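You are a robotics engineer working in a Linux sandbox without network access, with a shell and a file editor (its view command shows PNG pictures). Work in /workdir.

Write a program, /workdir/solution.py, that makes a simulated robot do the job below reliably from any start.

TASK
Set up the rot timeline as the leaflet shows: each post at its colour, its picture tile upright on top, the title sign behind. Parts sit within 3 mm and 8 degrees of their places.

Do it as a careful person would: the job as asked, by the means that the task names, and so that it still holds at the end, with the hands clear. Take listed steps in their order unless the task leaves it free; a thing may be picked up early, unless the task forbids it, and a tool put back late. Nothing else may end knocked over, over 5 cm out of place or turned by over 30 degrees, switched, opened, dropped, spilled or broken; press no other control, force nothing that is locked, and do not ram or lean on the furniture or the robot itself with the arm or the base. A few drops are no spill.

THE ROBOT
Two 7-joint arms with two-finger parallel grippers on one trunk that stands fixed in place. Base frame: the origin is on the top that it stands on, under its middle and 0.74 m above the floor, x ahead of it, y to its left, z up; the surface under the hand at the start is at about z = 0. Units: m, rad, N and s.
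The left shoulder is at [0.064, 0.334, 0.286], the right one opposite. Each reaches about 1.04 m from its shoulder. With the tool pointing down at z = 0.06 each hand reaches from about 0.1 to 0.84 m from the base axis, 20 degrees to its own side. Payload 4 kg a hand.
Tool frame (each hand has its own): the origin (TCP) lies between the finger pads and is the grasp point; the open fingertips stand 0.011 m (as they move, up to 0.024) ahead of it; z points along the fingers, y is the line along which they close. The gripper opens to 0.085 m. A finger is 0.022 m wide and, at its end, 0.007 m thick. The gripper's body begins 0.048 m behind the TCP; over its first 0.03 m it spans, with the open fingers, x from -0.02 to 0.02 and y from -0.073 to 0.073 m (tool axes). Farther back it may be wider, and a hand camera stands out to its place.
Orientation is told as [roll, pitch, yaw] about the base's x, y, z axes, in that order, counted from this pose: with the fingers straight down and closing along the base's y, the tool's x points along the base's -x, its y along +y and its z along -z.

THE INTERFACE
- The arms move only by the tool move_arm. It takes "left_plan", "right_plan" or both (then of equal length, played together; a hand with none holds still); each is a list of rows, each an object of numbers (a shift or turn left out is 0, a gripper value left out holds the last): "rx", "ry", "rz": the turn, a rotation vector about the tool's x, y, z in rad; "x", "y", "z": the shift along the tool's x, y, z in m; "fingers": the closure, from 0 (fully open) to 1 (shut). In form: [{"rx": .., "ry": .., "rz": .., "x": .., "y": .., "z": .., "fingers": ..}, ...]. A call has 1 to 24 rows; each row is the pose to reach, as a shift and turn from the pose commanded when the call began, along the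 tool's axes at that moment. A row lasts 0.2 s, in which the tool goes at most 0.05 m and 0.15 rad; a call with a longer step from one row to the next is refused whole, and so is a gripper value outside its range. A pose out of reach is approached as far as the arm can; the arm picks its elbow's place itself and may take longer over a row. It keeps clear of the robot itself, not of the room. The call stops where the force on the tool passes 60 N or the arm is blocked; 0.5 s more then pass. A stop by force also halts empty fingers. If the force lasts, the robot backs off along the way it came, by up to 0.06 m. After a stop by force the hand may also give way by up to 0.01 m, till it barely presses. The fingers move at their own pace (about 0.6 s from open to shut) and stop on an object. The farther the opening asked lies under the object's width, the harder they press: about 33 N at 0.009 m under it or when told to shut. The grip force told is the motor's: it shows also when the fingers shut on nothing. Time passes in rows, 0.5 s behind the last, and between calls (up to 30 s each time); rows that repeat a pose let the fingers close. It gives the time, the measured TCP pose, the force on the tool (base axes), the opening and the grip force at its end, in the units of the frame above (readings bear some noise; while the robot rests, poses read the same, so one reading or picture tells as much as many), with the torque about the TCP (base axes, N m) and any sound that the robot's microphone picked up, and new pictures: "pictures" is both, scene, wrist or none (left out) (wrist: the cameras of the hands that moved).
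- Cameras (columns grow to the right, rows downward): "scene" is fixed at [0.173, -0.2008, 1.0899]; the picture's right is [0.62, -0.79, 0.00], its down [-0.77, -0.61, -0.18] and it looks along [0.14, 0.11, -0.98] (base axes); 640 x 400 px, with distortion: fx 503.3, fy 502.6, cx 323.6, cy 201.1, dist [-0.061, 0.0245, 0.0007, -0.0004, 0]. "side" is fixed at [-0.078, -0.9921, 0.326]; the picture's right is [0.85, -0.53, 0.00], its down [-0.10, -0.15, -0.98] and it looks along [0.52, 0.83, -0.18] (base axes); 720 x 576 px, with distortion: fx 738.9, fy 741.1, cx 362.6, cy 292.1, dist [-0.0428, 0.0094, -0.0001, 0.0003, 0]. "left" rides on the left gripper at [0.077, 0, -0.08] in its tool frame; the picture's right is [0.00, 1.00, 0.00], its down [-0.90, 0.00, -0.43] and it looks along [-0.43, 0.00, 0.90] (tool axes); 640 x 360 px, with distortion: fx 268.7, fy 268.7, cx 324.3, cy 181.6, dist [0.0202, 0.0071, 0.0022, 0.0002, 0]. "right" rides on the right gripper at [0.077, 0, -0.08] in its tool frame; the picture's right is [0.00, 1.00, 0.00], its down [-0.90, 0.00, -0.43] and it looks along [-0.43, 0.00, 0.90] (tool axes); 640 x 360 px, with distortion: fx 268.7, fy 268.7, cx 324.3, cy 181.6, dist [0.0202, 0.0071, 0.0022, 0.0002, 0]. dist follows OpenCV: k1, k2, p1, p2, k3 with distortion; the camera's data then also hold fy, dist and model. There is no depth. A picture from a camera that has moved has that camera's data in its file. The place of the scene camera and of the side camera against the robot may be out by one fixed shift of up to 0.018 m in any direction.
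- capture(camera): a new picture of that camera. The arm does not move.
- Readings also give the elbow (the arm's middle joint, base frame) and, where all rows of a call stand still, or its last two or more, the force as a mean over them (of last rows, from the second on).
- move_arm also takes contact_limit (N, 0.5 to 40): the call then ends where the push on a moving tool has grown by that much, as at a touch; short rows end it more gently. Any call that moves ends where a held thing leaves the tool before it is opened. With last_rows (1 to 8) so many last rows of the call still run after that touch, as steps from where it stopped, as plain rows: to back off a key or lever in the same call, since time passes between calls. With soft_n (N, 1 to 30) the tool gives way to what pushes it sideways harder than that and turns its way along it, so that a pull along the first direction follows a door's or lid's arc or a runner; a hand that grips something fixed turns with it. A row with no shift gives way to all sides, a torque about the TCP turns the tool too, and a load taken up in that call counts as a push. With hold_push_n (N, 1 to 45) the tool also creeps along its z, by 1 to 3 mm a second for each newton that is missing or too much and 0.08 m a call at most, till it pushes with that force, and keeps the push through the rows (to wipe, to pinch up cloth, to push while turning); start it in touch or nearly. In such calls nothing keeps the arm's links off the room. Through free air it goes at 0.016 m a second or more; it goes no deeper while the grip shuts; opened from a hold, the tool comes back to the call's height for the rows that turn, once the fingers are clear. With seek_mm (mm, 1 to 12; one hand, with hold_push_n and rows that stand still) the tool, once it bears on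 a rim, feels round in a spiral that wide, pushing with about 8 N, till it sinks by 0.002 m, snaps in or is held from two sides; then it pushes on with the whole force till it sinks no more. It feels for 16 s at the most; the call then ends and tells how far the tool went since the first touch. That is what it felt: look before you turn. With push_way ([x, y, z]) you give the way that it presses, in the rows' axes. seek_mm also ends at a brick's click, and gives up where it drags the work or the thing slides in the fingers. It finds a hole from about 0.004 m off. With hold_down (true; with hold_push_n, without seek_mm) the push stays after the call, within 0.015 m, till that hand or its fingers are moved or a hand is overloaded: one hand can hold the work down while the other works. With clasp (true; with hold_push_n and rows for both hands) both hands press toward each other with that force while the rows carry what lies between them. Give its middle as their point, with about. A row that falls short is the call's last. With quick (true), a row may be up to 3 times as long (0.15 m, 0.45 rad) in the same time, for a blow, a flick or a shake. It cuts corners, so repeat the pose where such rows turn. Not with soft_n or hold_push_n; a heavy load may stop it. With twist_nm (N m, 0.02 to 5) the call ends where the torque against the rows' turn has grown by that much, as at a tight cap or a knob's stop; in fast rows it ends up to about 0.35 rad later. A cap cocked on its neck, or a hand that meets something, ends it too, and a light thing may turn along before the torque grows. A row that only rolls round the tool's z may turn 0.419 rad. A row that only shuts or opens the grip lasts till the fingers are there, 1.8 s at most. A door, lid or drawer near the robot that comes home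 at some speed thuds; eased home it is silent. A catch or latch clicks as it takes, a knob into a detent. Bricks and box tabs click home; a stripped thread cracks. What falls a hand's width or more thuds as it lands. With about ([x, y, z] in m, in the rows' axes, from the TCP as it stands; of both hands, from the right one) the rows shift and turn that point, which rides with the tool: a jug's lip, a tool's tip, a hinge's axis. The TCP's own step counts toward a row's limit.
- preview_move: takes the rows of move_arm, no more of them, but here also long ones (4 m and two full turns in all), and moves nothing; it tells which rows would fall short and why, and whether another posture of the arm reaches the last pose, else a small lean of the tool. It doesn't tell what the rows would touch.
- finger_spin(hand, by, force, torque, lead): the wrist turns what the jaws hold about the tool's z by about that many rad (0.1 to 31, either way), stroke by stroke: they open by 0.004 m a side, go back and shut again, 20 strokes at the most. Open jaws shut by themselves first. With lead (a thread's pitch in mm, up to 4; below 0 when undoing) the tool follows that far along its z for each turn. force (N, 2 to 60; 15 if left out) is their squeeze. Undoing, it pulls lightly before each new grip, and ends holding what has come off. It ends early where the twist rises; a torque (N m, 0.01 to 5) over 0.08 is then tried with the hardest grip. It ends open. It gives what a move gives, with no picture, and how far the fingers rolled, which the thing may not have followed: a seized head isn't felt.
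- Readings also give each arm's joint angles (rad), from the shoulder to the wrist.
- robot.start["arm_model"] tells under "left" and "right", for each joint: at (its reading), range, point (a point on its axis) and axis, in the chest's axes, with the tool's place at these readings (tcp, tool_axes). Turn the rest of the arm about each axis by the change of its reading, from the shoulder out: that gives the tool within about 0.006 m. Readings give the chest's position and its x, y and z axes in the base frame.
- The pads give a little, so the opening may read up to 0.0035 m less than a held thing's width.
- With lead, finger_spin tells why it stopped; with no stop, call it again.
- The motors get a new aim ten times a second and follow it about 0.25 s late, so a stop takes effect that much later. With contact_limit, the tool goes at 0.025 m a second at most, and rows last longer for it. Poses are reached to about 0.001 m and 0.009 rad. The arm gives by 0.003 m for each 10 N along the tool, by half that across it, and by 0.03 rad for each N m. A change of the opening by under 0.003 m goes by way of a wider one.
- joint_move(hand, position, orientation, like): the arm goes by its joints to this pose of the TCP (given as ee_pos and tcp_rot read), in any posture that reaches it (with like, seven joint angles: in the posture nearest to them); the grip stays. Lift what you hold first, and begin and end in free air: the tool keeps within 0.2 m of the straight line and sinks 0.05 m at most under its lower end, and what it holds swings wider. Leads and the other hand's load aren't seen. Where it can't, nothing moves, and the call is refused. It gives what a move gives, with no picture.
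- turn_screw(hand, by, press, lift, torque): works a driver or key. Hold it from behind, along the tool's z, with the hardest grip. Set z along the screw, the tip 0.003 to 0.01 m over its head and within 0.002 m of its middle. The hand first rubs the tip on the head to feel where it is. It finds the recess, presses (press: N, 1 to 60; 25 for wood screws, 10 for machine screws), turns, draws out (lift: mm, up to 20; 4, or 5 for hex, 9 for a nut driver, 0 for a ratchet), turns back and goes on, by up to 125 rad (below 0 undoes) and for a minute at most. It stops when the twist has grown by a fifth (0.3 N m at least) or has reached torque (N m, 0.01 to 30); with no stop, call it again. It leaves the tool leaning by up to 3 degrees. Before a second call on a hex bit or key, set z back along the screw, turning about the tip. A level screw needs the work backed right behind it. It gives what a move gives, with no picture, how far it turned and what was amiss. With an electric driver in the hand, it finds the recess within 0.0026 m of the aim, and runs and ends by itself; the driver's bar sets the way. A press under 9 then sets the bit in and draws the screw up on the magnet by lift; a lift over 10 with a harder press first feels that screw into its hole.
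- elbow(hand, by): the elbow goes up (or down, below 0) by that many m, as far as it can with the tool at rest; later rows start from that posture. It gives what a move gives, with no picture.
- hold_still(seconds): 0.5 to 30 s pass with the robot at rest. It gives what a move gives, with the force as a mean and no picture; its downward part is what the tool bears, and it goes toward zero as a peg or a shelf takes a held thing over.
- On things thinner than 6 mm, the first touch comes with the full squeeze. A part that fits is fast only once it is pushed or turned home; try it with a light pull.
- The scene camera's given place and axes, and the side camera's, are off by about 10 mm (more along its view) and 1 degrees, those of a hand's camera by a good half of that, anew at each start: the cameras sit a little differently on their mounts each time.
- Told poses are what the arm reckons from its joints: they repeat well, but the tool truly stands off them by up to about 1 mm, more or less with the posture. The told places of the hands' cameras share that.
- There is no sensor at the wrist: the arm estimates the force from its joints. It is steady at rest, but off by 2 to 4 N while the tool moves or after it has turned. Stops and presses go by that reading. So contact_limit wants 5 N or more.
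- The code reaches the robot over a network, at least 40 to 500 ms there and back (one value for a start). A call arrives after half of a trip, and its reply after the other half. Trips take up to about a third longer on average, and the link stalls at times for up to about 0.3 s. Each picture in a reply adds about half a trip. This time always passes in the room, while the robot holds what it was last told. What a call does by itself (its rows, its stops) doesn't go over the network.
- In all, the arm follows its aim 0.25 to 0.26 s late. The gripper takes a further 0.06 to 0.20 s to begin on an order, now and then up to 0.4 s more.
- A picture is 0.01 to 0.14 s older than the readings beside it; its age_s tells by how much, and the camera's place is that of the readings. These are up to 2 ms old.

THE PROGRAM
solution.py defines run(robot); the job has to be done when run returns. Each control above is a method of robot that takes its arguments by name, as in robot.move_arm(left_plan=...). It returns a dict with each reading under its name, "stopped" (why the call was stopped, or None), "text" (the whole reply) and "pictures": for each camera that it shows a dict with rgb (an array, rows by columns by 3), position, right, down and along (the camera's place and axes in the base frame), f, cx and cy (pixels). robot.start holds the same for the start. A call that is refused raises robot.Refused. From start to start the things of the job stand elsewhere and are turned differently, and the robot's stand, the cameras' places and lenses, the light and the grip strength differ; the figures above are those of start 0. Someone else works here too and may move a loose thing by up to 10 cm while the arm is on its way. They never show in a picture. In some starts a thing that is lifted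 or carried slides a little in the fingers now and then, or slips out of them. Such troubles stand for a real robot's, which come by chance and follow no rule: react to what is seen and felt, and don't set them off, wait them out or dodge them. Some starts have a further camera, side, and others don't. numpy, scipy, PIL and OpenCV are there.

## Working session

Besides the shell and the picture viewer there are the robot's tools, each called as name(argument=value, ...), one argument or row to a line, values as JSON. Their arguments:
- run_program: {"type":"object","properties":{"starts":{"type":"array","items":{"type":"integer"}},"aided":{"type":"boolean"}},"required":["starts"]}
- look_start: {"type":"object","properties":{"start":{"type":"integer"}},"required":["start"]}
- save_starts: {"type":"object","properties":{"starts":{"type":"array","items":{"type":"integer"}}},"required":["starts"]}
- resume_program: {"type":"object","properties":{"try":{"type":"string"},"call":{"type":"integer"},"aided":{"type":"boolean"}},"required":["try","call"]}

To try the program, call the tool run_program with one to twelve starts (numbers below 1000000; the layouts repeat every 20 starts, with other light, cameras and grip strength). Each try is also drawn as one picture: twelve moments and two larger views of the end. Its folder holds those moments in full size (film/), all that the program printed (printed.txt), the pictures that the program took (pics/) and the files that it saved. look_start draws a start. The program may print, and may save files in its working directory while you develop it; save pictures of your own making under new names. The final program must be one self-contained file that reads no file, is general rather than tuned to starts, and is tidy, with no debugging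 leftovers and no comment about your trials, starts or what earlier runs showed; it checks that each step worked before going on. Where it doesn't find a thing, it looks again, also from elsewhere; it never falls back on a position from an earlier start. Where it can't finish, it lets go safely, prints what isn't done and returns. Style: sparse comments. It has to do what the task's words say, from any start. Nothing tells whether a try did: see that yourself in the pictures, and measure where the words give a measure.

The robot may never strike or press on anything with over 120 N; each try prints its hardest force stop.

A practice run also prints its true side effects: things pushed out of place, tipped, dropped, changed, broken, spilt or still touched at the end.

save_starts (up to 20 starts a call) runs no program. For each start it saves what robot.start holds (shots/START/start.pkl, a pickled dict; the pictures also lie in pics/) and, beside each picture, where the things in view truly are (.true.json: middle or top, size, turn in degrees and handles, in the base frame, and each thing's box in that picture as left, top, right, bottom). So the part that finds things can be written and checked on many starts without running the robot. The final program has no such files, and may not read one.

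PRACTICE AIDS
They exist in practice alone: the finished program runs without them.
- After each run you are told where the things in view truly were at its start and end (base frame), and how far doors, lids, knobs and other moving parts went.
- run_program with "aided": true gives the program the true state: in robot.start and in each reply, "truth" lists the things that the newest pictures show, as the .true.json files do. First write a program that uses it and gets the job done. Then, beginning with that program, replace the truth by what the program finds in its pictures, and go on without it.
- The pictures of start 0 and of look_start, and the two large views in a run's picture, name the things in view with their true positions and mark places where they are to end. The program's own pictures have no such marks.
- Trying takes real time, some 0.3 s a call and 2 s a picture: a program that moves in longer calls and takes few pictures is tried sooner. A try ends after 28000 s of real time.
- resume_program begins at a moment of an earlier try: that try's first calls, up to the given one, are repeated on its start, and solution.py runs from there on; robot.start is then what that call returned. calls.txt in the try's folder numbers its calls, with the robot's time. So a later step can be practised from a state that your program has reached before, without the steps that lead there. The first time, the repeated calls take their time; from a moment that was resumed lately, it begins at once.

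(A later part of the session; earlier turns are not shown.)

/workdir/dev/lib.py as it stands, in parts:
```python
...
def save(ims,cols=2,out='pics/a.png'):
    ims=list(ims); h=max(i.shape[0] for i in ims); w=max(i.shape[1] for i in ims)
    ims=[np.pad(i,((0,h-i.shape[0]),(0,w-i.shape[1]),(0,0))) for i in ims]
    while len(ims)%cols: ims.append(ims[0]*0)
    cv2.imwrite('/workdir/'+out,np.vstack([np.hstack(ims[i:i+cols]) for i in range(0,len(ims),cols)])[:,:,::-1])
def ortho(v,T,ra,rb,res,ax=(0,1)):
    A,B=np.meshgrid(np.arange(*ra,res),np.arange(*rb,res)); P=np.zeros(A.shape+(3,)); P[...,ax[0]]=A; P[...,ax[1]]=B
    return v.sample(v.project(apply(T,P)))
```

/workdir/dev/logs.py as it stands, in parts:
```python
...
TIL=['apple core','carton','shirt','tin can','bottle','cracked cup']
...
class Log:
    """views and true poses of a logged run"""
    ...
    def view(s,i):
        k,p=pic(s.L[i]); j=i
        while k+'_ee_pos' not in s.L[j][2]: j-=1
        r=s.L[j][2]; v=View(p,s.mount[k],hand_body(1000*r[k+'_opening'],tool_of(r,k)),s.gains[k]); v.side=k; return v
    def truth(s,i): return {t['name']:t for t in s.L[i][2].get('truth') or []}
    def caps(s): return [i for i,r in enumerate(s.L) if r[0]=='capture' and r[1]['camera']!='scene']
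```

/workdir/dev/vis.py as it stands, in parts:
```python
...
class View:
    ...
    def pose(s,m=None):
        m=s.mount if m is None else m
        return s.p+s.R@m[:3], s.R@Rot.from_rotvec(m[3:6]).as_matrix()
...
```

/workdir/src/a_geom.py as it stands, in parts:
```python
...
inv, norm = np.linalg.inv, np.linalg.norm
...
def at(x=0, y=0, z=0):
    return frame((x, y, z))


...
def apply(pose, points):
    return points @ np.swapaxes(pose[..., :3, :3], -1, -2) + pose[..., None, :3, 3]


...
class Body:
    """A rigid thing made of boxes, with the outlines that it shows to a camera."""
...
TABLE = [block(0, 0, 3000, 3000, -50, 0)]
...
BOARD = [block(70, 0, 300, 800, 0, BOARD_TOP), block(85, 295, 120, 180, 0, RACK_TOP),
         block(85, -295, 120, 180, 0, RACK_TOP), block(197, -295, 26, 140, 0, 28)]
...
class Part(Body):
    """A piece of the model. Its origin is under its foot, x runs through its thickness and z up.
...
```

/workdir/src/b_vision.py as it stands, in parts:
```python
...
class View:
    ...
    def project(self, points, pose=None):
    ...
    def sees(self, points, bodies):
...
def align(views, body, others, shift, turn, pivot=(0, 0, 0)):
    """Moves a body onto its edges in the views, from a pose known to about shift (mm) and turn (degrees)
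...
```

View /workdir/runs/010_start10/film.png

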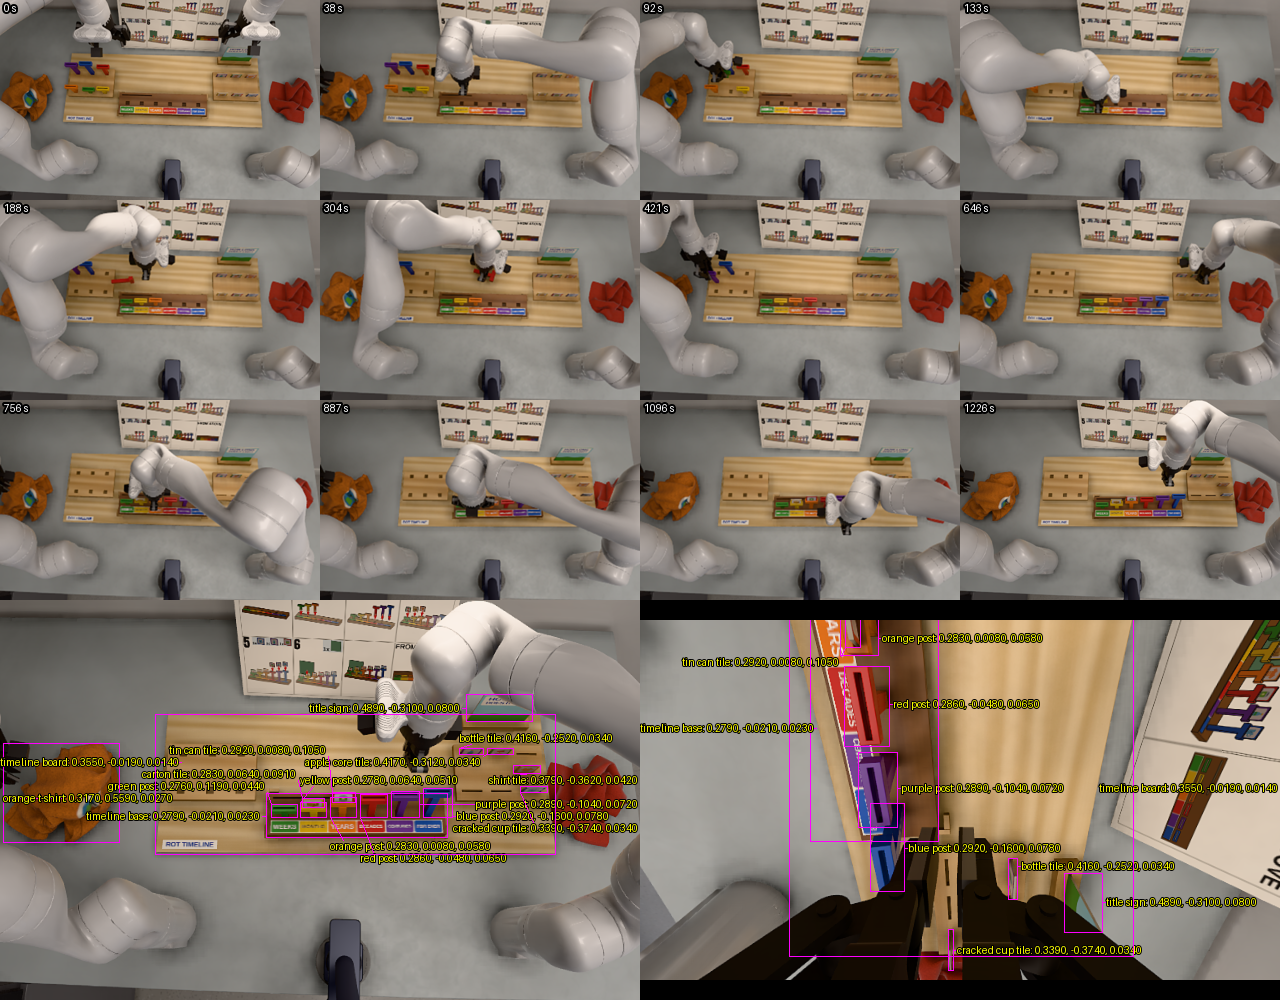

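```bash
cd /workdir && awk '{t=$2; gsub(/\]/,"",t); if (t+0>=446) print}' runs/010_start10/debug.txt | grep -v "guess" | cut -c1-170 | awk '{t=$2; gsub(/\]/,"",t); if (t+0>=740 && t+0<=900) print}' | head -150
```

```text
[441 740]       go r [ 334.5 -255.4   78.5] err [-0.2  0.8 -0.1] [-0. -0.  0.]  q [ 0.5  0.4  0.3  2.4 -0.3  0.4  1.6] w 2.8
[441 740] == insert right orange tile
[442 740]       go r [ 334.3 -254.6  102.4] err [ 0.4 -0.4  0. ] [-0. -0.  0.]  q [ 0.5  0.3  0.3  2.3 -0.2  0.5  1.6] w 2.8
[443 742]       go r [ 374.7 -254.7  102.4] err [-0.9  0.4 -0.4] [ 2. -5. -2.]  q [ 0.5  0.4  0.3  2.2 -0.2  0.6  1.6] w 2.8
[444 744]       go r [400.4  26.5 102.4] err [ 0.4 -0.1 -0.5] [-1.  0. -4.]  q [ 1.   0.7  0.3  1.6 -0.3  0.9  1. ] w 2.8
[445 745]       go r [400.4  26.5 159.8] err [ 1.1 -0.3  0.7] [-0. -2.  7.]  q [ 1.   0.6  0.4  1.6 -0.2  1.   1. ] w 2.8
[446 747]       go r [290.8  26.8 159.8] err [-0.8  0.2  0.1] [-1.  2.  3.]  q [ 1.2  0.5  0.4  1.8 -0.2  0.9  0.8] w 2.8
[447 747]    align orange tile q 0.85 [-0.02 -0.09 -0.01] [-0.11 -0.07  0.  ] true d=[  86.2  -333.45  -96.96] yaw -90.0 tilt 0
[447 747]    align orange post q 0.93 [-0.49  1.21  0.15] [-0.   -0.06  0.07] true d=[ 0.26 -0.93 -1.29] yaw -90.0 tilt 0
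[448 748]       go r [290.   68.3 159.9] err [ 0.5  0.3 -0.5] [ 0. -1. -7.]  q [ 1.3  0.5  0.3  1.7 -0.2  1.   0.7] w 2.8
[449 749]       go r [290.   68.3 149.2] err [-0.5  0.1  0.2] [1. 1. 1.]  q [ 1.3  0.5  0.3  1.7 -0.2  0.9  0.7] w 2.8
[450 750]       go r [290.   68.3 142.2] err [ 0.7  0.3 -0.4] [1. 1. 0.]  q [ 1.3  0.5  0.3  1.7 -0.2  0.9  0.7] w 2.8
[451 751]       go r [290.   68.3 138.2] err [-0.4 -1.1  0.4] [1. 1. 0.]  q [ 1.3  0.5  0.3  1.7 -0.2  0.9  0.7] w 2.8
[452 754]       go r [290.   68.3 120.2] err [0.4 0.7 2. ] [-3.  1.  0.]  q [ 1.3  0.6  0.3  1.7 -0.2  0.9  0.7] w 2.8
[452 754] sunk 12.0
[453 756]       open r 15 -> 14.8
[454 757]       go r [290.7  68.9 162.3] err [-0.9  0.2 -1.3] [ 2. -0.  0.]  q [ 1.3  0.5  0.3  1.7 -0.2  1.   0.7] w 14.8
[454 757] == sight orange tile
[455 758]       go r [289.8  69.1 166.3] err [-0.1 -0.3 -0.6] [-2.  0. -0.]  q [ 1.3  0.5  0.3  1.7 -0.2  1.   0.7] w 14.8
[456 759]       go r [355.2  19.8 166.3] err [ 0.2 -0.2  0.2] [4. 4. 0.]  q [ 1.1  0.5  0.3  1.7 -0.2  1.   0.9] w 14.8
[457 759]    align orange tile q 0.89 [-0.45 -0.33  0.7 ] [-0.28 -0.72  0.01] true d=[  86.28 -375.11  -59.96] yaw -90.0 tilt 0
[457 759]    rate [-0.01]
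[457 759] sight -> False
[457 759] == find orange tile
[458 761]       open r 10 -> 10.0
[459 762]       go r [355.4  19.5 230. ] err [0.2 0.3 0.3] [ 2. -0.  0.]  q [ 1.1  0.4  0.4  1.6 -0.2  1.2  0.9] w 10.0
[460 764]       go r [290.3  56.2 230. ] err [-0.3  0.5 -0.5] [-0.  0.  0.]  q [ 1.3  0.4  0.3  1.6 -0.1  1.1  0.7] w 10.0
[462 769]       go r [290.4  82.6 230. ] err [ 0.4 -0.1  0.5] [-0. -5. -6.]  q [ 1.7  0.6  1.   1.6 -0.5  1.3 -1.8] w 10.0
[462 769]        elbow right
[465 774]       go r [277.2  69.4 230.9] err [ 0.4  0.3 -1.3] [-3. -2. -4.]  q [ 1.3  0.4  0.3  1.6 -0.1  1.1 -1. ] w 10.0
[466 774] == examine orange tile 
[467 778]       go r [246.1 130.7 229.6] err [-1.2  0.4  0.4] [-4. -3.  3.]  q [ 1.4  0.5  0.3  1.4 -0.1  1.2 -1.1] w 10.0
[468 779]       go r [246.1 130.7 116.9] err [-0.   0.2  0.3] [2. 7. 3.]  q [ 1.3  0.6  0.2  1.6 -0.2  0.9 -1. ] w 10.0
[470 781]       go r [245.8  10.7 117.2] err [-0.4 -0.8  0.2] [ 7. -4.  1.]  q [ 1.2  0.4  0.2  2.  -0.2  0.7 -0.9] w 10.0
[472 785]       go r [225.5  31.1 117.4] err [ 0.7  0.3 -1. ] [-5. -2. -3.]  q [ 1.   0.5 -0.2  1.9  0.1  0.7  0.3] w 10.0
[474 786]       go r [226.2  31.4 140.9] err [-0.5  0.4  0.5] [ 3.  1. -4.]  q [ 1.   0.4 -0.2  1.9  0.1  0.8  0.3] w 10.0
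[475 788]       go r [345.5  30.8 140.9] err [-0.1 -0.1 -0.9] [-3.  7. -3.]  q [ 0.8  0.6 -0.2  1.7  0.1  0.9  0.6] w 10.0
[476 789]       go r [345.5  30.8 116.9] err [-0.1  0.6  0.4] [-4. -1.  2.]  q [ 0.8  0.6 -0.2  1.7  0.1  0.8  0.6] w 10.0
[477 789]    align orange tile q 0.34 [-5.35  3.86 -4.36] [-11.89  -2.47   3.35] true d=[  86.8  -366.47   10.54] yaw -90.0 tilt 0
[477 789]    align orange tile q 0.39 [-0.38  0.46  0.05] [1.39 0.69 1.15] true d=[  86.62 -365.96   10.27] yaw -90.0 tilt 0
[477 789]    align orange tile q 0.30 [-1.47 -6.77  5.47] [ 5.76  9.44 -6.49] true d=[  93.17 -368.86   -4.81] yaw -90.0 tilt 0
[477 789]    align orange tile q 0.26 [0.9  0.67 0.77] [ 2.66 -1.42 -1.27] true d=[  93.31 -367.78   -3.98] yaw -90.0 tilt 0
[477 789]    align orange tile q 0.23 [1.38 3.05 2.57] [-6.22 -5.5   6.94] true d=[  88.18 -380.1   -12.79] yaw -90.0 tilt 0
[477 789]    align orange tile q 0.21 [0.   0.34 0.37] [-0.75  0.17 -0.  ] true d=[  88.38 -380.26  -12.36] yaw -90.0 tilt 0
[477 789]    align orange tile q 0.34 [-5.22 -4.78 -4.75] [-6.13  6.62 -0.05] true d=[  86.54 -365.61    8.89] yaw -90.0 tilt 0
[477 789]    align orange tile q 0.33 [-0.22 -0.23 -0.33] [-0.11  0.18 -1.06] true d=[  86.23 -365.29    8.81] yaw -90.0 tilt 0
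[477 789]    align orange tile q 0.23 [1.43 1.27 7.15] [ 1.89 -5.57 -6.26] true d=[  98.24 -381.47  -16.42] yaw -90.0 tilt 0
[477 789]    align orange tile q 0.22 [-0.41  2.16  1.86] [-1.95  3.68 -2.77] true d=[  98.86 -379.06  -14.97] yaw -90.0 tilt 0
[477 789]    align orange tile q 0.23 [ 2.64  4.1  -2.86] [ 17.9  -10.17   4.89] true d=[ 100.1  -385.96  -42.04] yaw -90.0 tilt 0
[477 789]    align orange tile q 0.22 [ 1.13 -2.02  0.39] [1.23 1.31 0.22] true d=[  99.97 -383.88  -40.96] yaw -90.0 tilt 0
[477 789] examine -> False
[478 795]       open r 10 -> 10.0
[479 797]       go r [345.4  31.4 230. ] err [-0.1 -1.2 -0.1] [ 2. -2.  0.]  q [ 0.8  0.4 -0.2  1.6  0.1  1.1  0.6] w 10.0
[480 798]       go r [360.6 106.  230. ] err [0.2 0.8 0.1] [ 4. -2.  4.]  q [ 0.9  0.6 -0.2  1.3  0.1  1.3  0.5] w 10.0
[482 804]       go r [360.7 132.4 230.1] err [-0.4 -0.5 -0.5] [ 2.  5. -4.]  q [ 1.2  0.7  0.5  1.2 -0.3  1.3 -2.1] w 10.0
[484 807]       go r [347.4 119.2 230. ] err [-0.  -0.6  1.3] [-2. -2.  1.]  q [ 1.1  0.6  0.2  1.3 -0.1  1.3 -0.9] w 10.0
[485 807] == examine orange tile 
[486 811]       go r [249.1 127.8 231.3] err [-0.2 -0.2 -0.5] [-2. -3.  1.]  q [ 1.3  0.5  0.2  1.4 -0.1  1.2 -1.1] w 10.0
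[487 813]       go r [249.1 127.8 127. ] err [ 0.3  0.3 -0.9] [0. 2. 1.]  q [ 1.3  0.6  0.2  1.6 -0.1  0.9 -1.1] w 10.0
[489 815]       go r [248.8   7.8 127. ] err [-0.8 -0.1  0.4] [5. 2. 1.]  q [ 1.2  0.4  0.2  2.  -0.1  0.7 -1. ] w 10.0
[491 818]       go r [228.4  28.2 127.4] err [0.2 0.3 0. ] [-5. -2. -1.]  q [ 0.9  0.5 -0.3  1.9  0.2  0.8  0.3] w 10.0
[493 820]       go r [228.6  28.5 139.4] err [-0.2  0.2  0.3] [ 1. -0.  0.]  q [ 0.9  0.4 -0.3  1.9  0.2  0.8  0.3] w 10.0
[494 822]       go r [348.4  27.9 139.4] err [-0.3  0.3 -0.5] [-4. -2. -1.]  q [ 0.7  0.6 -0.2  1.7  0.2  0.9  0.5] w 10.0
[495 823]       go r [348.4  27.9 127. ] err [-0.3 -0.1  0.3] [ 4. -2. -1.]  q [ 0.7  0.6 -0.2  1.7  0.2  0.9  0.5] w 10.0
[496 823]    align orange tile q 0.36 [-4.64 -6.33  0.92] [12.36  2.16  5.77] true d=[  90.08 -384.78   -9.04] yaw -90.0 tilt 0
[496 823]    align orange tile q 0.37 [-0.03 -0.09  0.  ] [0.8  0.21 0.16] true d=[  90.11 -384.87   -9.04] yaw -90.0 tilt 0
[496 823]    align orange tile q 0.19 [ 6.68  3.72 -4.3 ] [ 3.21 -1.77  1.42] true d=[  91.7  -382.41   -5.69] yaw -90.0 tilt 0
[496 823]    align orange tile q 0.20 [0.31 0.04 0.02] [ 0.06 -0.04  0.16] true d=[  91.75 -382.55   -5.41] yaw -90.0 tilt 0
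[496 823]    align orange tile q 0.22 [ 0.77  6.07 -4.37] [7.32 0.39 4.1 ] true d=[  93.8  -381.81  -10.74] yaw -90.0 tilt 0
[496 823]    align orange tile q 0.22 [ 0.17  0.01 -0.25] [ 0.92 -0.26  1.42] true d=[  94.03 -381.76  -10.55] yaw -90.0 tilt 0
[496 823]    align orange tile q 0.25 [-0.19 -1.06 -5.85] [4.47 3.22 8.71] true d=[  93.23 -373.29    0.77] yaw -90.0 tilt 0
[496 823]    align orange tile q 0.20 [-1.06 -2.99 -0.13] [-1.93  3.1   1.44] true d=[  92.8  -370.72   -1.04] yaw -90.0 tilt 0
[496 823]    align orange tile q 0.00 [2.35 3.5  4.04] [-4.71  3.28 -3.53] true d=[  97.84 -366.77   17.85] yaw -90.0 tilt 0
[496 823]    align orange tile q 0.00 [-0. -0. -0.] [-0. -0.  0.] true d=[  97.84 -366.77   17.85] yaw -90.0 tilt 0
[496 823]    align orange tile q 0.23 [-4.22  1.39 -7.41] [ 5.77 -3.23 -2.34] true d=[  88.08 -386.98  -52.3 ] yaw -90.0 tilt 0
[496 823]    align orange tile q 0.27 [-1.38  0.53 -0.67] [-1.62 -5.49 -0.13] true d=[  89.43 -387.55  -52.99] yaw -90.0 tilt 0
[496 823] examine -> False
[496 823] == examine orange tile 
[497 830]       go r [348.1  27.8 137.4] err [-0.2 -0.4  0.4] [ 1. -0.  0.]  q [ 0.7  0.6 -0.2  1.7  0.2  0.9  0.5] w 10.0
[498 833]       go r [246.   73.7 137.4] err [0.2 0.6 0.5] [ 0.  3. -3.]  q [ 1.3  0.5  0.2  1.8 -0.1  0.9 -1. ] w 10.0
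[500 835]       go r [245.7 -46.3 137.9] err [1.4 2.2 1.2] [14.  2.  9.]  q [ 1.1  0.3  0.2  2.1 -0.1  0.7 -0.9] w 12.8
[501 836]       go r [245.7 -46.3 137.9] err [-0.2 -2.8 -1.8] [-12.  -2.  -6.]  q [ 1.1  0.3  0.2  2.1 -0.1  0.7 -0.9] w 10.0
[502 837]       go r [245.7 -46.3 137.9] err [-0.4  0.4  0.7] [-3. -2.  3.]  q [ 1.1  0.3  0.2  2.1 -0.1  0.7 -0.9] w 10.0
[504 840]       go r [225.4 -25.8 138.6] err [ 0.3  0.1 -0.4] [-4.  4. -3.]  q [ 0.9  0.3 -0.2  2.1  0.1  0.7  0.4] w 10.0
[506 842]       go r [225.7 -25.7 156.2] err [ 0.  -0.3  0. ] [ 2. -2. -4.]  q [ 0.9  0.3 -0.2  2.   0.1  0.8  0.4] w 10.0
[507 843]       go r [345.4 -26.1 156.2] err [0.7 0.8 0.1] [-4.  3.  4.]  q [ 0.7  0.4 -0.2  1.8  0.1  0.9  0.7] w 10.0
[508 844]       go r [345.4 -26.1 137.4] err [-1.  -0.2 -0.7] [5. 3. 4.]  q [ 0.7  0.5 -0.2  1.9  0.1  0.8  0.7] w 10.0
[509 844]    align orange tile q 0.36 [ 0.2   0.72 -1.02] [-1.62 -1.52  4.19] true d=[ 116.86 -373.27   13.64] yaw -89.0 tilt 0
[509 844]    align orange tile q 0.36 [0.07 0.07 0.02] [-0.02 -0.22  0.57] true d=[ 116.9  -373.22   13.71] yaw -89.0 tilt 0
[509 844]    align orange tile q 0.25 [0.85 1.65 0.64] [-8.69 -4.01  1.19] true d=[ 115.58 -375.77    3.74] yaw -89.0 tilt 0
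[509 844]    align orange tile q 0.23 [ 0.06 -0.1  -0.14] [-0.4  -0.7   0.61] true d=[ 115.67 -375.68    3.87] yaw -89.0 tilt 0
[509 844]    align orange tile q 0.27 [-0.87 -5.09 -0.43] [-0.94 -2.65 -2.36] true d=[  95.87 -368.9   -71.14] yaw -89.0 tilt 0
[509 844]    align orange tile q 0.26 [ 0.04 -0.03 -0.06] [-0.23 -0.   -0.05] true d=[  95.89 -368.85  -71.07] yaw -89.0 tilt 0
[509 844]    align orange tile q 0.19 [-0.26  4.64  0.54] [ 4.34 -2.02 -3.42] true d=[  75.94 -353.08  -99.58] yaw -89.0 tilt 0
[509 844]    align orange tile q 0.19 [-1.23  0.29  2.01] [-1.36 -3.47  0.71] true d=[  76.1  -353.71 -101.87] yaw -89.0 tilt 0
[509 844]    align orange tile q 0.32 [ 6.36  2.75 -4.04] [ -0.74 -15.71   0.18] true d=[ 102.61 -363.2   -54.29] yaw -89.0 tilt 0
[509 844]    align orange tile q 0.33 [-0.05  0.01  0.12] [ 0.15 -0.51  0.14] true d=[ 102.63 -363.32  -54.34] yaw -89.0 tilt 0
[509 844]    align orange tile q 0.32 [-2.08 -0.34  1.54] [ 9.43 -3.18 -2.85] true d=[ 104.05 -355.12  -13.8 ] yaw -89.0 tilt 0
[509 844]    align orange tile q 0.31 [-0.11  0.05 -0.05] [ 0.34 -0.12 -0.65] true d=[ 104.07 -355.14  -13.94] yaw -89.0 tilt 0
[509 844] examine -> False
[510 851]       open r 10 -> 10.0
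[511 853]       go r [344.4 -26.2 230. ] err [ 0.6 -0.5 -0.8] [ 0. -0. -0.]  q [ 0.7  0.3 -0.2  1.7  0.1  1.1  0.7] w 10.0
[512 854]       go r [360.2 -54.  230. ] err [-1.2 -0.3 -0.1] [ 5. -3. -3.]  q [ 0.6  0.3 -0.2  1.7  0.1  1.1  0.8] w 10.0
[514 860]       go r [360.3 -27.6 230. ] err [0.3 0.2 0.5] [ 0. -3. -2.]  q [ 1.1  0.4  0.4  1.7 -0.2  1.1 -2.1] w 10.0
[516 863]       go r [347.1 -40.8 230.5] err [ 0.6  0.7 -0.3] [-6.  2.  6.]  q [ 0.9  0.3  0.1  1.7 -0.   1.1 -0.7] w 10.0
[517 863] == examine orange tile 
[518 868]       go r [240.  101.3 230.2] err [ 0.3  0.6 -0.2] [ 0.  0. -6.]  q [ 1.2  0.4  0.1  1.5 -0.   1.2 -1.2] w 10.0
[519 869]       go r [240.  101.3 147.9] err [ 0.  -0.1  0.3] [-3.  2.  1.]  q [ 1.2  0.5  0.1  1.7 -0.   0.9 -1.1] w 10.0
[521 871]       go r [239.7 -18.7 148.2] err [ 0.4 -0.9 -0.4] [7. 4. 2.]  q [ 1.1  0.3  0.1  2.  -0.   0.8 -1. ] w 10.0
[523 874]       go r [219.4   1.8 147.9] err [0.1 0.6 0. ] [-5. -9. -3.]  q [ 0.9  0.4 -0.3  2.   0.2  0.8  0.3] w 10.0
[525 876]       go r [339.4   1.5 147.9] err [-0.5 -0.4 -0.6] [ 4.  3. -1.]  q [ 0.7  0.5 -0.3  1.8  0.2  0.9  0.5] w 10.0
[526 876]    align orange tile q 0.41 [ 0.68 -7.16  2.65] [-2.7   8.2   4.81] true d=[ 123.37 -370.99    9.37] yaw -89.0 tilt 0
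[526 876]    align orange tile q 0.43 [-0.03 -0.01  0.15] [0.04 0.93 0.54] true d=[ 123.38 -370.84    9.34] yaw -89.0 tilt 0
[526 876]    align orange tile q 0.34 [-5.75  0.55 -4.36] [-1.75 -3.84  9.13] true d=[ 120.33 -375.46    2.21] yaw -89.0 tilt 0
[526 876]    align orange tile q 0.34 [-0.38  0.04  0.02] [ 0.02 -1.54  1.17] true d=[ 120.32 -375.51    1.83] yaw -89.0 tilt 0
[526 876]    align orange tile q 0.35 [-2.81  0.44  6.94] [ 0.06  7.1  -4.84] true d=[ 123.8  -375.46    2.95] yaw -89.0 tilt 0
[526 876]    align orange tile q 0.36 [0.05 0.06 0.24] [ 0.13  0.34 -0.35] true d=[ 123.99 -375.32    3.04] yaw -89.0 tilt 0
[526 876]    align orange tile q 0.26 [ 1.51  0.66 -5.09] [ 8.41 -4.26  5.09] true d=[ 106.88 -376.52  -12.86] yaw -89.0 tilt 0
[526 876]    align orange tile q 0.23 [ 0.11 -0.2  -0.01] [ 0.27 -0.35  0.54] true d=[ 107.01 -376.57  -13.03] yaw -89.0 tilt 0
[526 876]    align orange tile q 0.44 [-9.22 -1.26 -4.54] [ 7.77  2.87 -3.66] true d=[ 122.18 -411.87    1.1 ] yaw -89.0 tilt 0
[526 876]    align orange tile q 0.43 [-0.36 -0.    0.02] [ 0.05  1.1  -0.27] true d=[ 122.21 -411.87    0.74] yaw -89.0 tilt 0
[526 876]    align orange tile q 0.33 [4.66 7.88 4.48] [-6.49 12.    3.68] true d=[ 111.86 -379.08  -61.41] yaw -89.0 tilt 0
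[526 876]    align orange tile q 0.33 [-0.06  0.03 -0.16] [-0.05  0.43  0.29] true d=[ 111.89 -378.91  -61.46] yaw -89.0 tilt 0
[526 876] examine -> False
[526 876] == examine orange tile 
[527 884]       go r [338.9   1.1 210.8] err [0.1 0.3 0.9] [ 1. -3. -0.]  q [ 0.6  0.4 -0.3  1.7  0.1  1.1  0.6] w 10.0
[528 887]       go r [239.2  67.  210.8] err [-0.5  0.4 -0.2] [-5.  4.  1.]  q [ 1.1  0.4 -0.   1.7  0.   1.1 -1.2] w 10.0
[530 889]       go r [238.9 -53.  210.8] err [ 0.  -0.6 -0. ] [3. 4. 3.]  q [ 1.   0.2  0.   2.  -0.   1.  -1. ] w 10.0
[532 893]       go r [218.5 -32.6 210.8] err [ 0.3  0.3 -0.4] [-2. -5. -1.]  q [ 0.9  0.2 -0.2  2.   0.1  1.   0.4] w 10.0
[534 895]       go r [338.5 -32.9 210.8] err [-0.6 -0.2  0.9] [-2. -2. -3.]  q [ 0.7  0.3 -0.1  1.8  0.1  1.   0.7] w 10.0
[535 895]    align orange tile q 0.45 [-0.7  -0.07  7.66] [-2.5   6.05 -1.  ] true d=[ 123.83 -373.23    5.07] yaw -89.0 tilt 0
[535 895]    align orange tile q 0.45 [0.   0.01 0.11] [ 0.01  0.78 -0.04] true d=[ 123.94 -373.22    5.1 ] yaw -89.0 tilt 0
[535 895]    align orange tile q 0.44 [-1.    0.16  7.46] [-3.22  9.46 -0.85] true d=[ 123.78 -373.26    5.42] yaw -89.0 tilt 0
[535 895]    align orange tile q 0.44 [-0.15  0.05  0.13] [-0.11  1.06  0.19] true d=[ 123.94 -373.21    5.29] yaw -89.0 tilt 0
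[535 895]    align orange tile q 0.39 [-6.67  3.43  0.73] [-4.61  2.77  3.16] true d=[ 120.67 -373.57   -1.38] yaw -89.0 tilt 0
[535 895]    align orange tile q 0.41 [-0.39 -0.08  0.01] [-0.16  0.37 -0.26] true d=[ 120.64 -373.58   -1.77] yaw -89.0 tilt 0
[535 895]    align orange tile q 0.43 [ 0.89 -7.51 -0.38] [ 6.13 -4.85 -6.17] true d=[ 123.88 -373.08    5.61] yaw -89.0 tilt 0
[535 895]    align orange tile q 0.44 [ 0.1  -0.06  0.11] [ 0.76 -1.23 -0.6 ] true d=[ 123.96 -373.19    5.53] yaw -89.0 tilt 0
[535 895]    align orange tile q 0.40 [-2.24  0.45  1.16] [ 0.87 -5.5   4.58] true d=[ 116.48 -373.47    4.8 ] yaw -89.0 tilt 0
[535 895]    align orange tile q 0.39 [-0.14 -0.02 -0.01] [-0.01 -0.43  0.44] true d=[ 116.45 -373.53    4.67] yaw -89.0 tilt 0
[535 895]    align orange tile q 0.38 [-2.87  1.29 -2.48] [-5.55 -9.76 -3.74] true d=[ 112.64 -375.77   -7.23] yaw -89.0 tilt 0
[535 895]    align orange tile q 0.37 [-0.18  0.01 -0.06] [ 0.07 -0.74 -1.11] true d=[ 112.6  -375.81   -7.41] yaw -89.0 tilt 0
[535 895] examine -> False
```

```bash
cd /workdir && cat dev/logs.py dev/lib.py; ls runs/010_start10 runs/010_start10/film
```

```text
from lib import *
def load(run):
    out=[]
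    with open(f'/workdir/runs/{run}/log.pkl','rb') as f:
        while True:
            try: out.append(pickle.load(f))
            except Exception: break
    return out
def pic(rec):
    (k,p),=[(k,p) for k,p in rec[2]['pictures'].items()][:1]
    return k,{**p,'rgb':cv2.imdecode(p['rgb'],1)}
import re
TIL=['apple core','carton','shirt','tin can','bottle','cracked cup']
def tname(p): return TIL[p.index]+' tile' if p.kind=='tile' else p.name
class Log:
    """views and true poses of a logged run"""
    def __init__(s,run):
        s.L=load(run); s.txt=open(f'/workdir/runs/{run}/debug.txt').read(); s.mount={}; s.base={}; s.gains={}
        for m in re.finditer(r'\[(\d+) \d+\] mount \[(.*?)\] \[(.*?)\] base \[(.*?)\] (\S+)',s.txt):
            i=int(m[1]); k,p=pic(s.L[i]); f=lambda t:np.array(t.split(),float)
            s.mount[k]=frame(f(m[2]),f(m[3])*DEG); s.base[k]=at(*f(m[4]))@spun(z=float(m[5])*DEG); s.gains[k]=balance(View(p,s.mount[k]),s.base[k])
    def view(s,i):
        k,p=pic(s.L[i]); j=i
        while k+'_ee_pos' not in s.L[j][2]: j-=1
        r=s.L[j][2]; v=View(p,s.mount[k],hand_body(1000*r[k+'_opening'],tool_of(r,k)),s.gains[k]); v.side=k; return v
    def truth(s,i): return {t['name']:t for t in s.L[i][2].get('truth') or []}
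    def caps(s): return [i for i,r in enumerate(s.L) if r[0]=='capture' and r[1]['camera']!='scene']
import glob,pickle,sys,os
_src=''.join(open(f).read() for f in sorted(glob.glob('/workdir/src/*.py')))
open('/workdir/dev/_all.py','w').write(_src)
exec(compile(_src,'/workdir/dev/_all.py','exec'))
np.set_printoptions(precision=2,suppress=True,linewidth=160)
def tool_of(r,side):
    T=frame(1000*np.array(r[side+'_ee_pos']),Rotation.from_euler('xyz',r[side+'_tcp_rot']).as_rotvec())
    return T@spun(y=np.pi)
def draw(v,bodies,others=(),s=2,all_=False):
    im=cv2.resize(np.clip(v.image,0,255).astype(np.uint8),None,fx=s,fy=s,interpolation=cv2.INTER_CUBIC)
    for b in bodies:
        if not len(b.points): P=apply(b.pose,next(outline(b.boxes,1.5))); ok=np.ones(len(P),bool)&(apply(inv(v.pose),P)[:,2]>5)
        else: P=apply(b.pose,b.points); ok=v.sees(P,[*bodies,*others])
        for u in v.project(P[ok]):
            if abs(u).max()<3000: cv2.circle(im,tuple(np.rint(((u+0.5)*s-0.5)*16).astype(int).tolist()),12,(0,255,255),-1,cv2.LINE_AA,4)
    return im
def save(ims,cols=2,out='pics/a.png'):
    ims=list(ims); h=max(i.shape[0] for i in ims); w=max(i.shape[1] for i in ims)
    ims=[np.pad(i,((0,h-i.shape[0]),(0,w-i.shape[1]),(0,0))) for i in ims]
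    while len(ims)%cols: ims.append(ims[0]*0)
    cv2.imwrite('/workdir/'+out,np.vstack([np.hstack(ims[i:i+cols]) for i in range(0,len(ims),cols)])[:,:,::-1])
def ortho(v,T,ra,rb,res,ax=(0,1)):
    A,B=np.meshgrid(np.arange(*ra,res),np.arange(*rb,res)); P=np.zeros(A.shape+(3,)); P[...,ax[0]]=A; P[...,ax[1]]=B
    return v.sample(v.project(apply(T,P)))
runs/010_start10:
calls.txt
debug.txt
film
film.png
log.pkl
pics
printed.txt
solution.py

runs/010_start10/film:
00_0s.png
01_38s.png
02_92s.png
03_133s.png
04_188s.png
05_304s.png
06_421s.png
07_646s.png
08_756s.png
09_887s.png
10_1096s.png
11_1226s.png
```

```bash
cd /workdir && for s in 0 2 4 6 7 10; do echo "--- $s"; grep -A6 -m1 "survey" runs/010_start$s/debug.txt | cut -c1-80; grep -E "rate|== sight|align .* tile" runs/010_start$s/debug.txt | grep -A2 "== sight .* tile" | grep -v "^--" | paste - - - | awk '{print $1,$5,$6,"q",$13,$NF}' | tr '\n' ';' | cut -c1-900; echo; done
```

```text
--- 0
[28 64] survey [4 0 5 1 3 2] 
 [[ 0.01  0.    0.   -0.    0.11  0.  ]
 [ 0.28  0.    0.01  0.    0.09  0.01]
 [ 0.02  0.09  0.05  0.03  0.    0.27]
 [ 0.    0.23  0.03  0.09 -0.    0.04]
 [ 0.    0.    0.04  0.04 -0.    0.  ]
 [ 0.    0.    0.    0.    0.    0.  ]]

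--- 2
[28 54] survey [4 0 5 1 3 2] 
 [[0.01 0.   0.   0.   0.08 0.  ]
 [0.26 0.01 0.02 0.   0.13 0.01]
 [0.02 0.08 0.07 0.02 0.02 0.22]
 [0.   0.22 0.04 0.07 0.   0.03]
 [0.   0.   0.04 0.04 0.   0.  ]
 [0.   0.   0.   0.   0.   0.  ]]
[266 green tile q 0.85 [0.08];[332 yellow tile q 0.86 [0.31];[356 yellow tile q 0.76 [0.44];[359 orange tile q 0.86 [0.33];[383 orange tile q 0.78 [0.36];[386 red tile q 0.82 [0.27];[408 red tile q 0.86 [0.44];[411 purple tile q 0.91 [0.04];[508 blue tile q 0.77 [0.08];

--- 4
[28 56] survey [4 0 5 1 3 2] 
 [[ 0.01  0.    0.    0.    0.37  0.  ]
 [ 0.46  0.01  0.02  0.    0.09  0.02]
 [ 0.05  0.05  0.03  0.09  0.01  0.48]
 [ 0.    0.4   0.02  0.05 -0.    0.02]
 [ 0.    0.    0.17  0.35 -0.    0.  ]
 [ 0.    0.    0.21  0.    0.    0.  ]]
[213 green tile q 0.95 [0.39];[244 green tile q 0.82 [0.52];[247 yellow tile q 0.92 [0.52];

--- 6
[28 58] survey [4 0 5 1 3 2] 
 [[ 0.01  0.    0.    0.    0.18  0.  ]
 [ 0.29  0.01  0.01  0.    0.1   0.01]
 [ 0.03  0.06  0.04  0.04  0.02  0.32]
 [-0.    0.25  0.04  0.05 -0.    0.03]
 [ 0.    0.    0.07  0.11 -0.    0.  ]
 [-0.    0.    0.02  0.    0.    0.  ]]
[307 green tile q 0.95 [0.19];[333 green tile q 0.90 [0.36];[336 yellow tile q 0.94 [0.32];[358 yellow tile q 0.95 [0.33];[361 orange tile q 0.79 [0.43];[442 red tile q 0.92 [0.3];[464 red tile q 0.86 [0.46];[467 purple tile q 0.87 [0.12];[536 blue tile q 0.82 [0.14];[653 orange tile q 0.75 [0.37];[675 orange tile q 0.73 [0.32];

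--- 7
[28 58] survey [4 0 5 1 3 2] 
 [[ 0.01  0.    0.    0.    0.16  0.  ]
 [ 0.32  0.02  0.03  0.01  0.16  0.03]
 [ 0.09  0.12  0.09  0.07 -0.01  0.32]
 [ 0.    0.2   0.05  0.09  0.    0.04]
 [ 0.    0.    0.03  0.08  0.    0.  ]
 [ 0.    0.    0.    0.    0.    0.  ]]
[299 green tile q 0.86 [0.18];[324 green tile q 0.75 [0.31];[327 yellow tile q 0.91 [0.35];[349 yellow tile q 0.79 [0.36];[352 orange tile q 0.84 [0.44];[375 orange tile q 0.88 [0.38];[378 red tile q 0.78 [0.22];[445 red tile q 0.81 [0.54];[448 purple tile q 0.76 [0.36];[518 purple tile q 0.80 [0.17];[521 blue tile q 0.72 [0.06];

--- 10
[28 52] survey [4 0 5 1 2 3] 
 [[ 0.01  0.    0.    0.    0.15  0.  ]
 [ 0.43  0.01  0.02  0.05  0.11  0.02]
 [ 0.07  0.09  0.02  0.12  0.    0.36]
 [ 0.    0.33  0.03  0.08 -0.    0.02]
 [ 0.    0.    0.19  0.08 -0.    0.  ]
 [ 0.    0.    0.09  0.    0.    0.  ]]
[302 green tile q 0.95 [0.14];[373 yellow tile q 0.96 [0.48];[397 yellow tile q 0.96 [0.5];[400 orange tile q 0.91 [0.47];[454 orange tile q 0.89 [-0.01];[606 red tile q 0.30 14;[701 purple tile q  tile;
```

```bash
cd /workdir/dev && cat > t1.py <<'E'
from logs import *
L=Log('010_start10'); c=[i for i in L.caps() if 19<i<29]; print(c, L.gains)
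save([np.clip(L.view(i).image,0,255).astype(np.uint8) for i in c],2)
E
python3 t1.py
```

```text
[22, 24, 26, 28] {'right': array([1.1 , 1.16, 1.22]), 'left': array([0.96, 1.01, 1.02])}
```

View /workdir/pics/a.png

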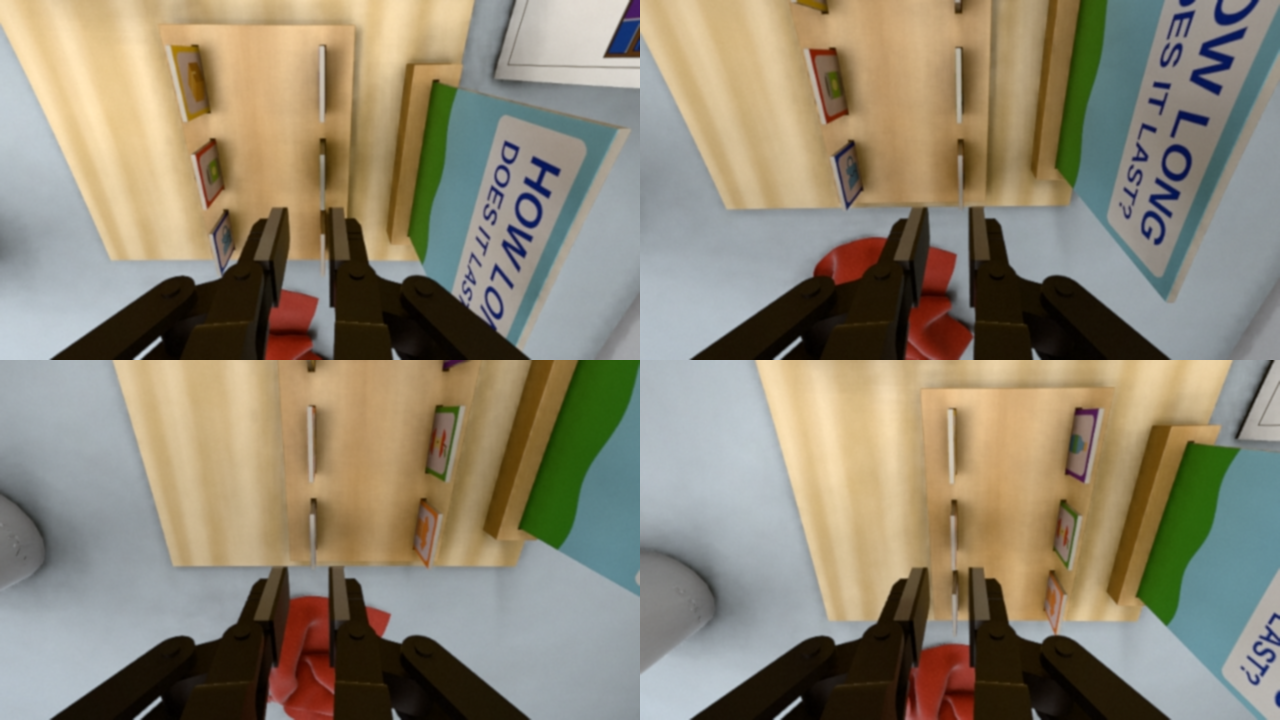

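```bash
cd /workdir/dev && cat > t2.py <<'E'
from logs import *
rows=[]
for run in ['010_start2','010_start4','010_start6','010_start7','010_start10']:
    L=Log(run); c=[i for i in L.caps() if 19<i<29]; row=[]
    T=L.truth(22); 
    for k in range(6):
        best=None
        for i in c:
            v=L.view(i); t=L.truth(i).get(TIL[k]+' tile')
            if not t: continue
            p=Part('tile',k); p.pose=at(*(np.array(t['centre'])*1000-[0,0,20]))
            e=apply(inv(p.pose),v.pose[None,:3,3])[0]
            if abs(e[0])<30: continue
            board=Body(TABLE+BOARD,L.base['right'])
            q=align([v],p,[board],(1.5,1.5,1),(1,2.5,1),(0,0,5))
            s=np.sign(e[0]); area=cv2.contourArea(np.float32(v.project(apply(p.pose,np.array([(0,-20,0),(0,20,0),(0,20,40),(0,-20,40.)])))))*v.sees(apply(p.pose,np.array([(s*1.6,-20,20),(s*1.6,20,20.)])),[]).all()
            if best is None or area>best[0]: best=(area,ortho(v,p.pose@at(1.5*s),(-26,26),(-6,46),0.3,(1,2))[::-1],q)
        row.append(np.clip(best[1],0,255).astype(np.uint8))
    rows+=row
save(rows,6)
E
python3 t2.py
```

```text
(no output)
```

View /workdir/pics/a.png

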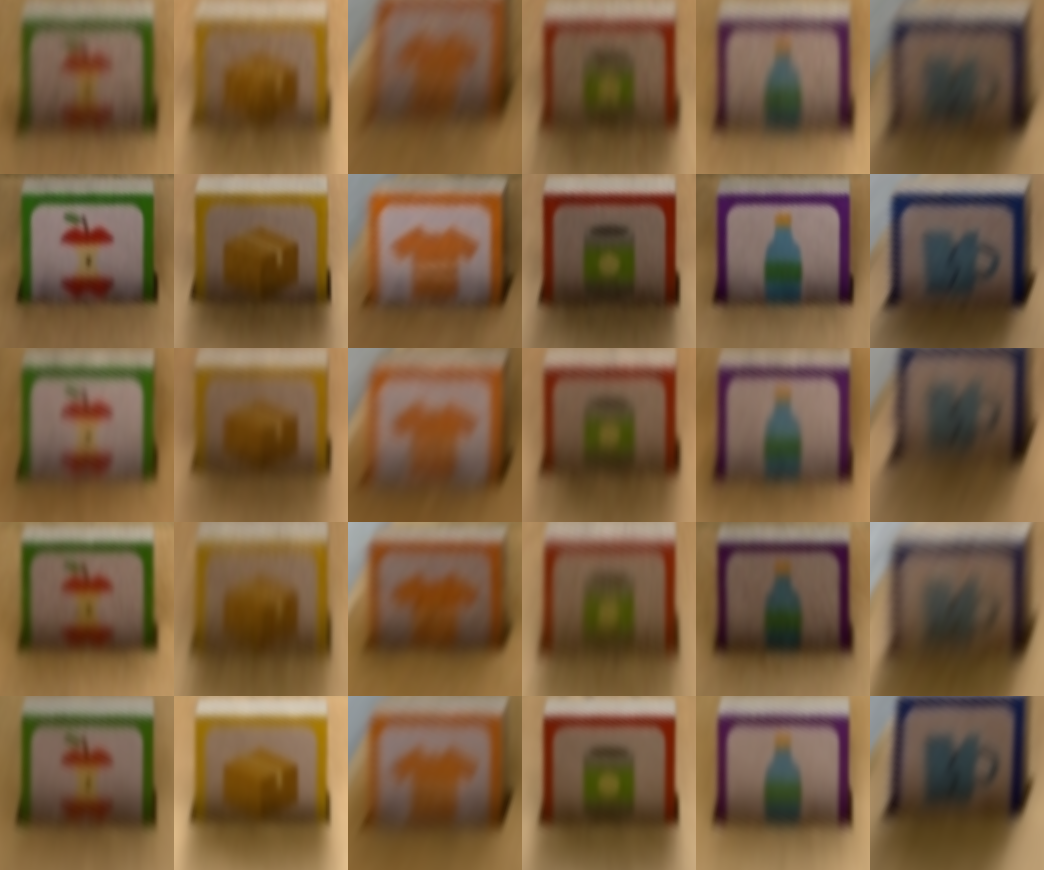

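```bash
cd /workdir && grep -B6 -m1 "falls short" runs/010_start10/debug.txt | cut -c1-150; echo; grep -B5 -m1 "falls short" runs/010_start6/debug.txt | cut -c1-150; echo; grep -B5 -m1 "falls short" runs/010_start2/debug.txt | cut -c1-150; echo; for s in 0 2 4 6 7 10; do grep -B1 -E "TROUBLE.*(dropped|slipped)" runs/010_start$s/debug.txt | cut -c1-100; done; echo; grep -A400 "TROUBLE the purple post was" runs/010_start0/debug.txt | grep -E "==|TROUBLE|grip|examine|open" | head -24 | cut -c1-130; grep -A60 "TROUBLE the purple post was" runs/010_start0/debug.txt | grep align | head -12 | awk 'NR%2==0' | cut -c1-150
```

```text
[158 244] == find red post
[159 245]       open l 10 -> 9.6
[160 247]       go l [448.9  19.8 230. ] err [  1.4  -0.3 -57.3] [-4. -9. -0.]  q [ 0.5  1.1 -0.3  0.6  0.1  2.1  1.2] w 9.6
[161 248]       go l [448.9  19.8 230. ] err [  1.3   0.  -52.9] [-13.  -8.   0.]  q [ 0.5  1.1 -0.3  0.6  0.1  2.1  1.2] w 9.6
[162 248]       go l [448.9  19.8 230. ] err [  1.2  -0.1 -47.9] [-13. -18.   9.]  q [ 0.5  1.1 -0.3  0.6  0.1  2.1  1.2] w 9.6
[163 249]       go l [448.9  19.8 230. ] err [ -0.1   0.1 -44.9] [-13. -18.   9.]  q [ 0.5  1.1 -0.3  0.6  0.   2.1  1.2] w 9.6
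[163 249] TROUBLE the left arm falls short

[194 333]       open l 10 -> 10.1
[195 334]       go l [445.1 -37.2 230. ] err [  -1.5    0.5 -131.1] [-1. -2. -0.]  q [ 0.6  1.3 -0.3  0.4  0.   2.1  1.2] w 10.1
[196 336]       go l [445.1 -37.2 230. ] err [  -0.9    1.6 -118.5] [-12.  -9.   6.]  q [ 0.6  1.3 -0.4  0.4  0.1  2.1  1.1] w 10.1
[197 336]       go l [445.1 -37.2 230. ] err [  -0.6    1.4 -107.7] [-19. -15.   7.]  q [ 0.6  1.3 -0.4  0.4  0.1  2.1  1.1] w 10.1
[198 337]       go l [445.1 -37.2 230. ] err [  0.1   1.6 -97.6] [-26. -24.  12.]  q [ 0.6  1.3 -0.4  0.5  0.1  2.1  1.1] w 10.1
[198 337] TROUBLE the left arm falls short

[161 240]       open l 10 -> 10.1
[162 242]       go l [448.6  72.3 230. ] err [ -1.2   0.6 -12.8] [-2. -7.  1.]  q [ 0.4  1.  -0.2  0.8 -0.   2.   1.3] w 10.1
[163 242]       go l [448.6  72.3 230. ] err [-0.2  0.6 -9.9] [-12.  -7.   0.]  q [ 0.5  1.  -0.2  0.8 -0.   2.1  1.3] w 10.1
[164 243]       go l [448.6  72.3 230. ] err [-0.1  0.9 -9.2] [-12.  -7.   2.]  q [ 0.4  1.  -0.2  0.8  0.   2.1  1.3] w 10.1
[165 244]       go l [448.6  72.3 230. ] err [-0.3  0.6 -8.1] [-11.  -5.   0.]  q [ 0.4  1.  -0.2  0.8  0.   2.1  1.3] w 10.1
[165 244] TROUBLE the left arm falls short

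[151 241]       open l 0 -> 0.0
[151 241] TROUBLE the purple post was dropped on purpose
[129 185]       open l 0 -> 0.0
[129 185] TROUBLE the red post was dropped on purpose
[173 268]       open l 0 -> 0.0
[173 268] TROUBLE the blue post was dropped on purpose
--
[256 411]       open r 0 -> 2.9
[257 412] TROUBLE the yellow tile slipped out
[153 248]       open l 0 -> 0.0
[153 248] TROUBLE the purple post was dropped on purpose
--
[377 627]       open r 0 -> 0.0
[377 627] TROUBLE the orange tile was dropped on purpose
[155 260]       open l 0 -> 0.0
[155 260] TROUBLE the purple post was dropped on purpose
--
[391 692]       open r 0 -> 0.0
[391 692] TROUBLE the red tile was dropped on purpose
[126 186]       go l [376.  274.3 128.3] err [-0.   0.  -0.2] [-1.  4. -4.]  q [ 0.2  0.3 -0.   2.2 
[127 188] TROUBLE the red post slipped out
--
[240 377]       open l 0 -> 0.0
[240 377] TROUBLE the purple post was dropped on purpose
--
[415 696]       open r 0 -> 0.0
[415 696] TROUBLE the orange tile was dropped on purpose

[151 241] TROUBLE the purple post was dropped on purpose
[151 241] == withdraw
[152 242] == find purple post
[153 243]       open l 10 -> 9.9
[161 256] == examine purple post 
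[170 271] examine -> False
[170 271] == examine purple post 
[178 292] examine -> False
[179 301]       open l 10 -> 9.9
[186 314] == examine purple post 
[195 328] examine -> True
[195 328] == pick purple post
[195 328] grip left lay [388.4   93.27  62.35] [-0.16  0.16 -0.97] (14, 30)
[196 340]       open l 30 -> 29.9
[201 347]       open l 0 -> 0.0
[202 349]       open l 30 -> 29.9
[202 349] TROUBLE the grip on the purple post is not right
[202 349] == withdraw
[203 351] == find purple post
[204 352]       open l 10 -> 9.9
[212 366] == examine purple post 
[221 380] examine -> False
[222 390]       open l 10 -> 9.9
[231 408]       open l 10 -> 9.9
[170 271]    align purple post q 0.32 [-0.05 -0.39  0.48] [-1.45 -0.38  1.38] true d=[-2.4   1.48  0.24] yaw -87.0 tilt 88
[170 271]    align purple post q 0.30 [ 0.92  0.19 -3.05] [ 3.52 -6.53  0.75] true d=[ -5.72   0.54 -18.03] yaw -87.0 tilt 88
[170 271]    align purple post q 0.32 [-0.32 -0.1   0.02] [-0.18 -0.12 -0.27] true d=[ -1.26   1.19 -16.64] yaw -87.0 tilt 88
[170 271]    align purple post q 0.27 [ 2.56  1.48 -0.64] [ 2.82 -5.27  1.12] true d=[ -5.91 -16.5  -22.69] yaw -87.0 tilt 88
[170 271]    align purple post q 0.21 [-1.22  0.5   1.44] [0.92 6.08 3.62] true d=[ -6.67 -25.62 -35.74] yaw -87.0 tilt 88
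[170 271]    align purple post q 0.42 [ 0.03  0.09 -0.01] [-0.1   0.01  0.89] true d=[1.24 1.79 7.16] yaw -87.0 tilt 88
```

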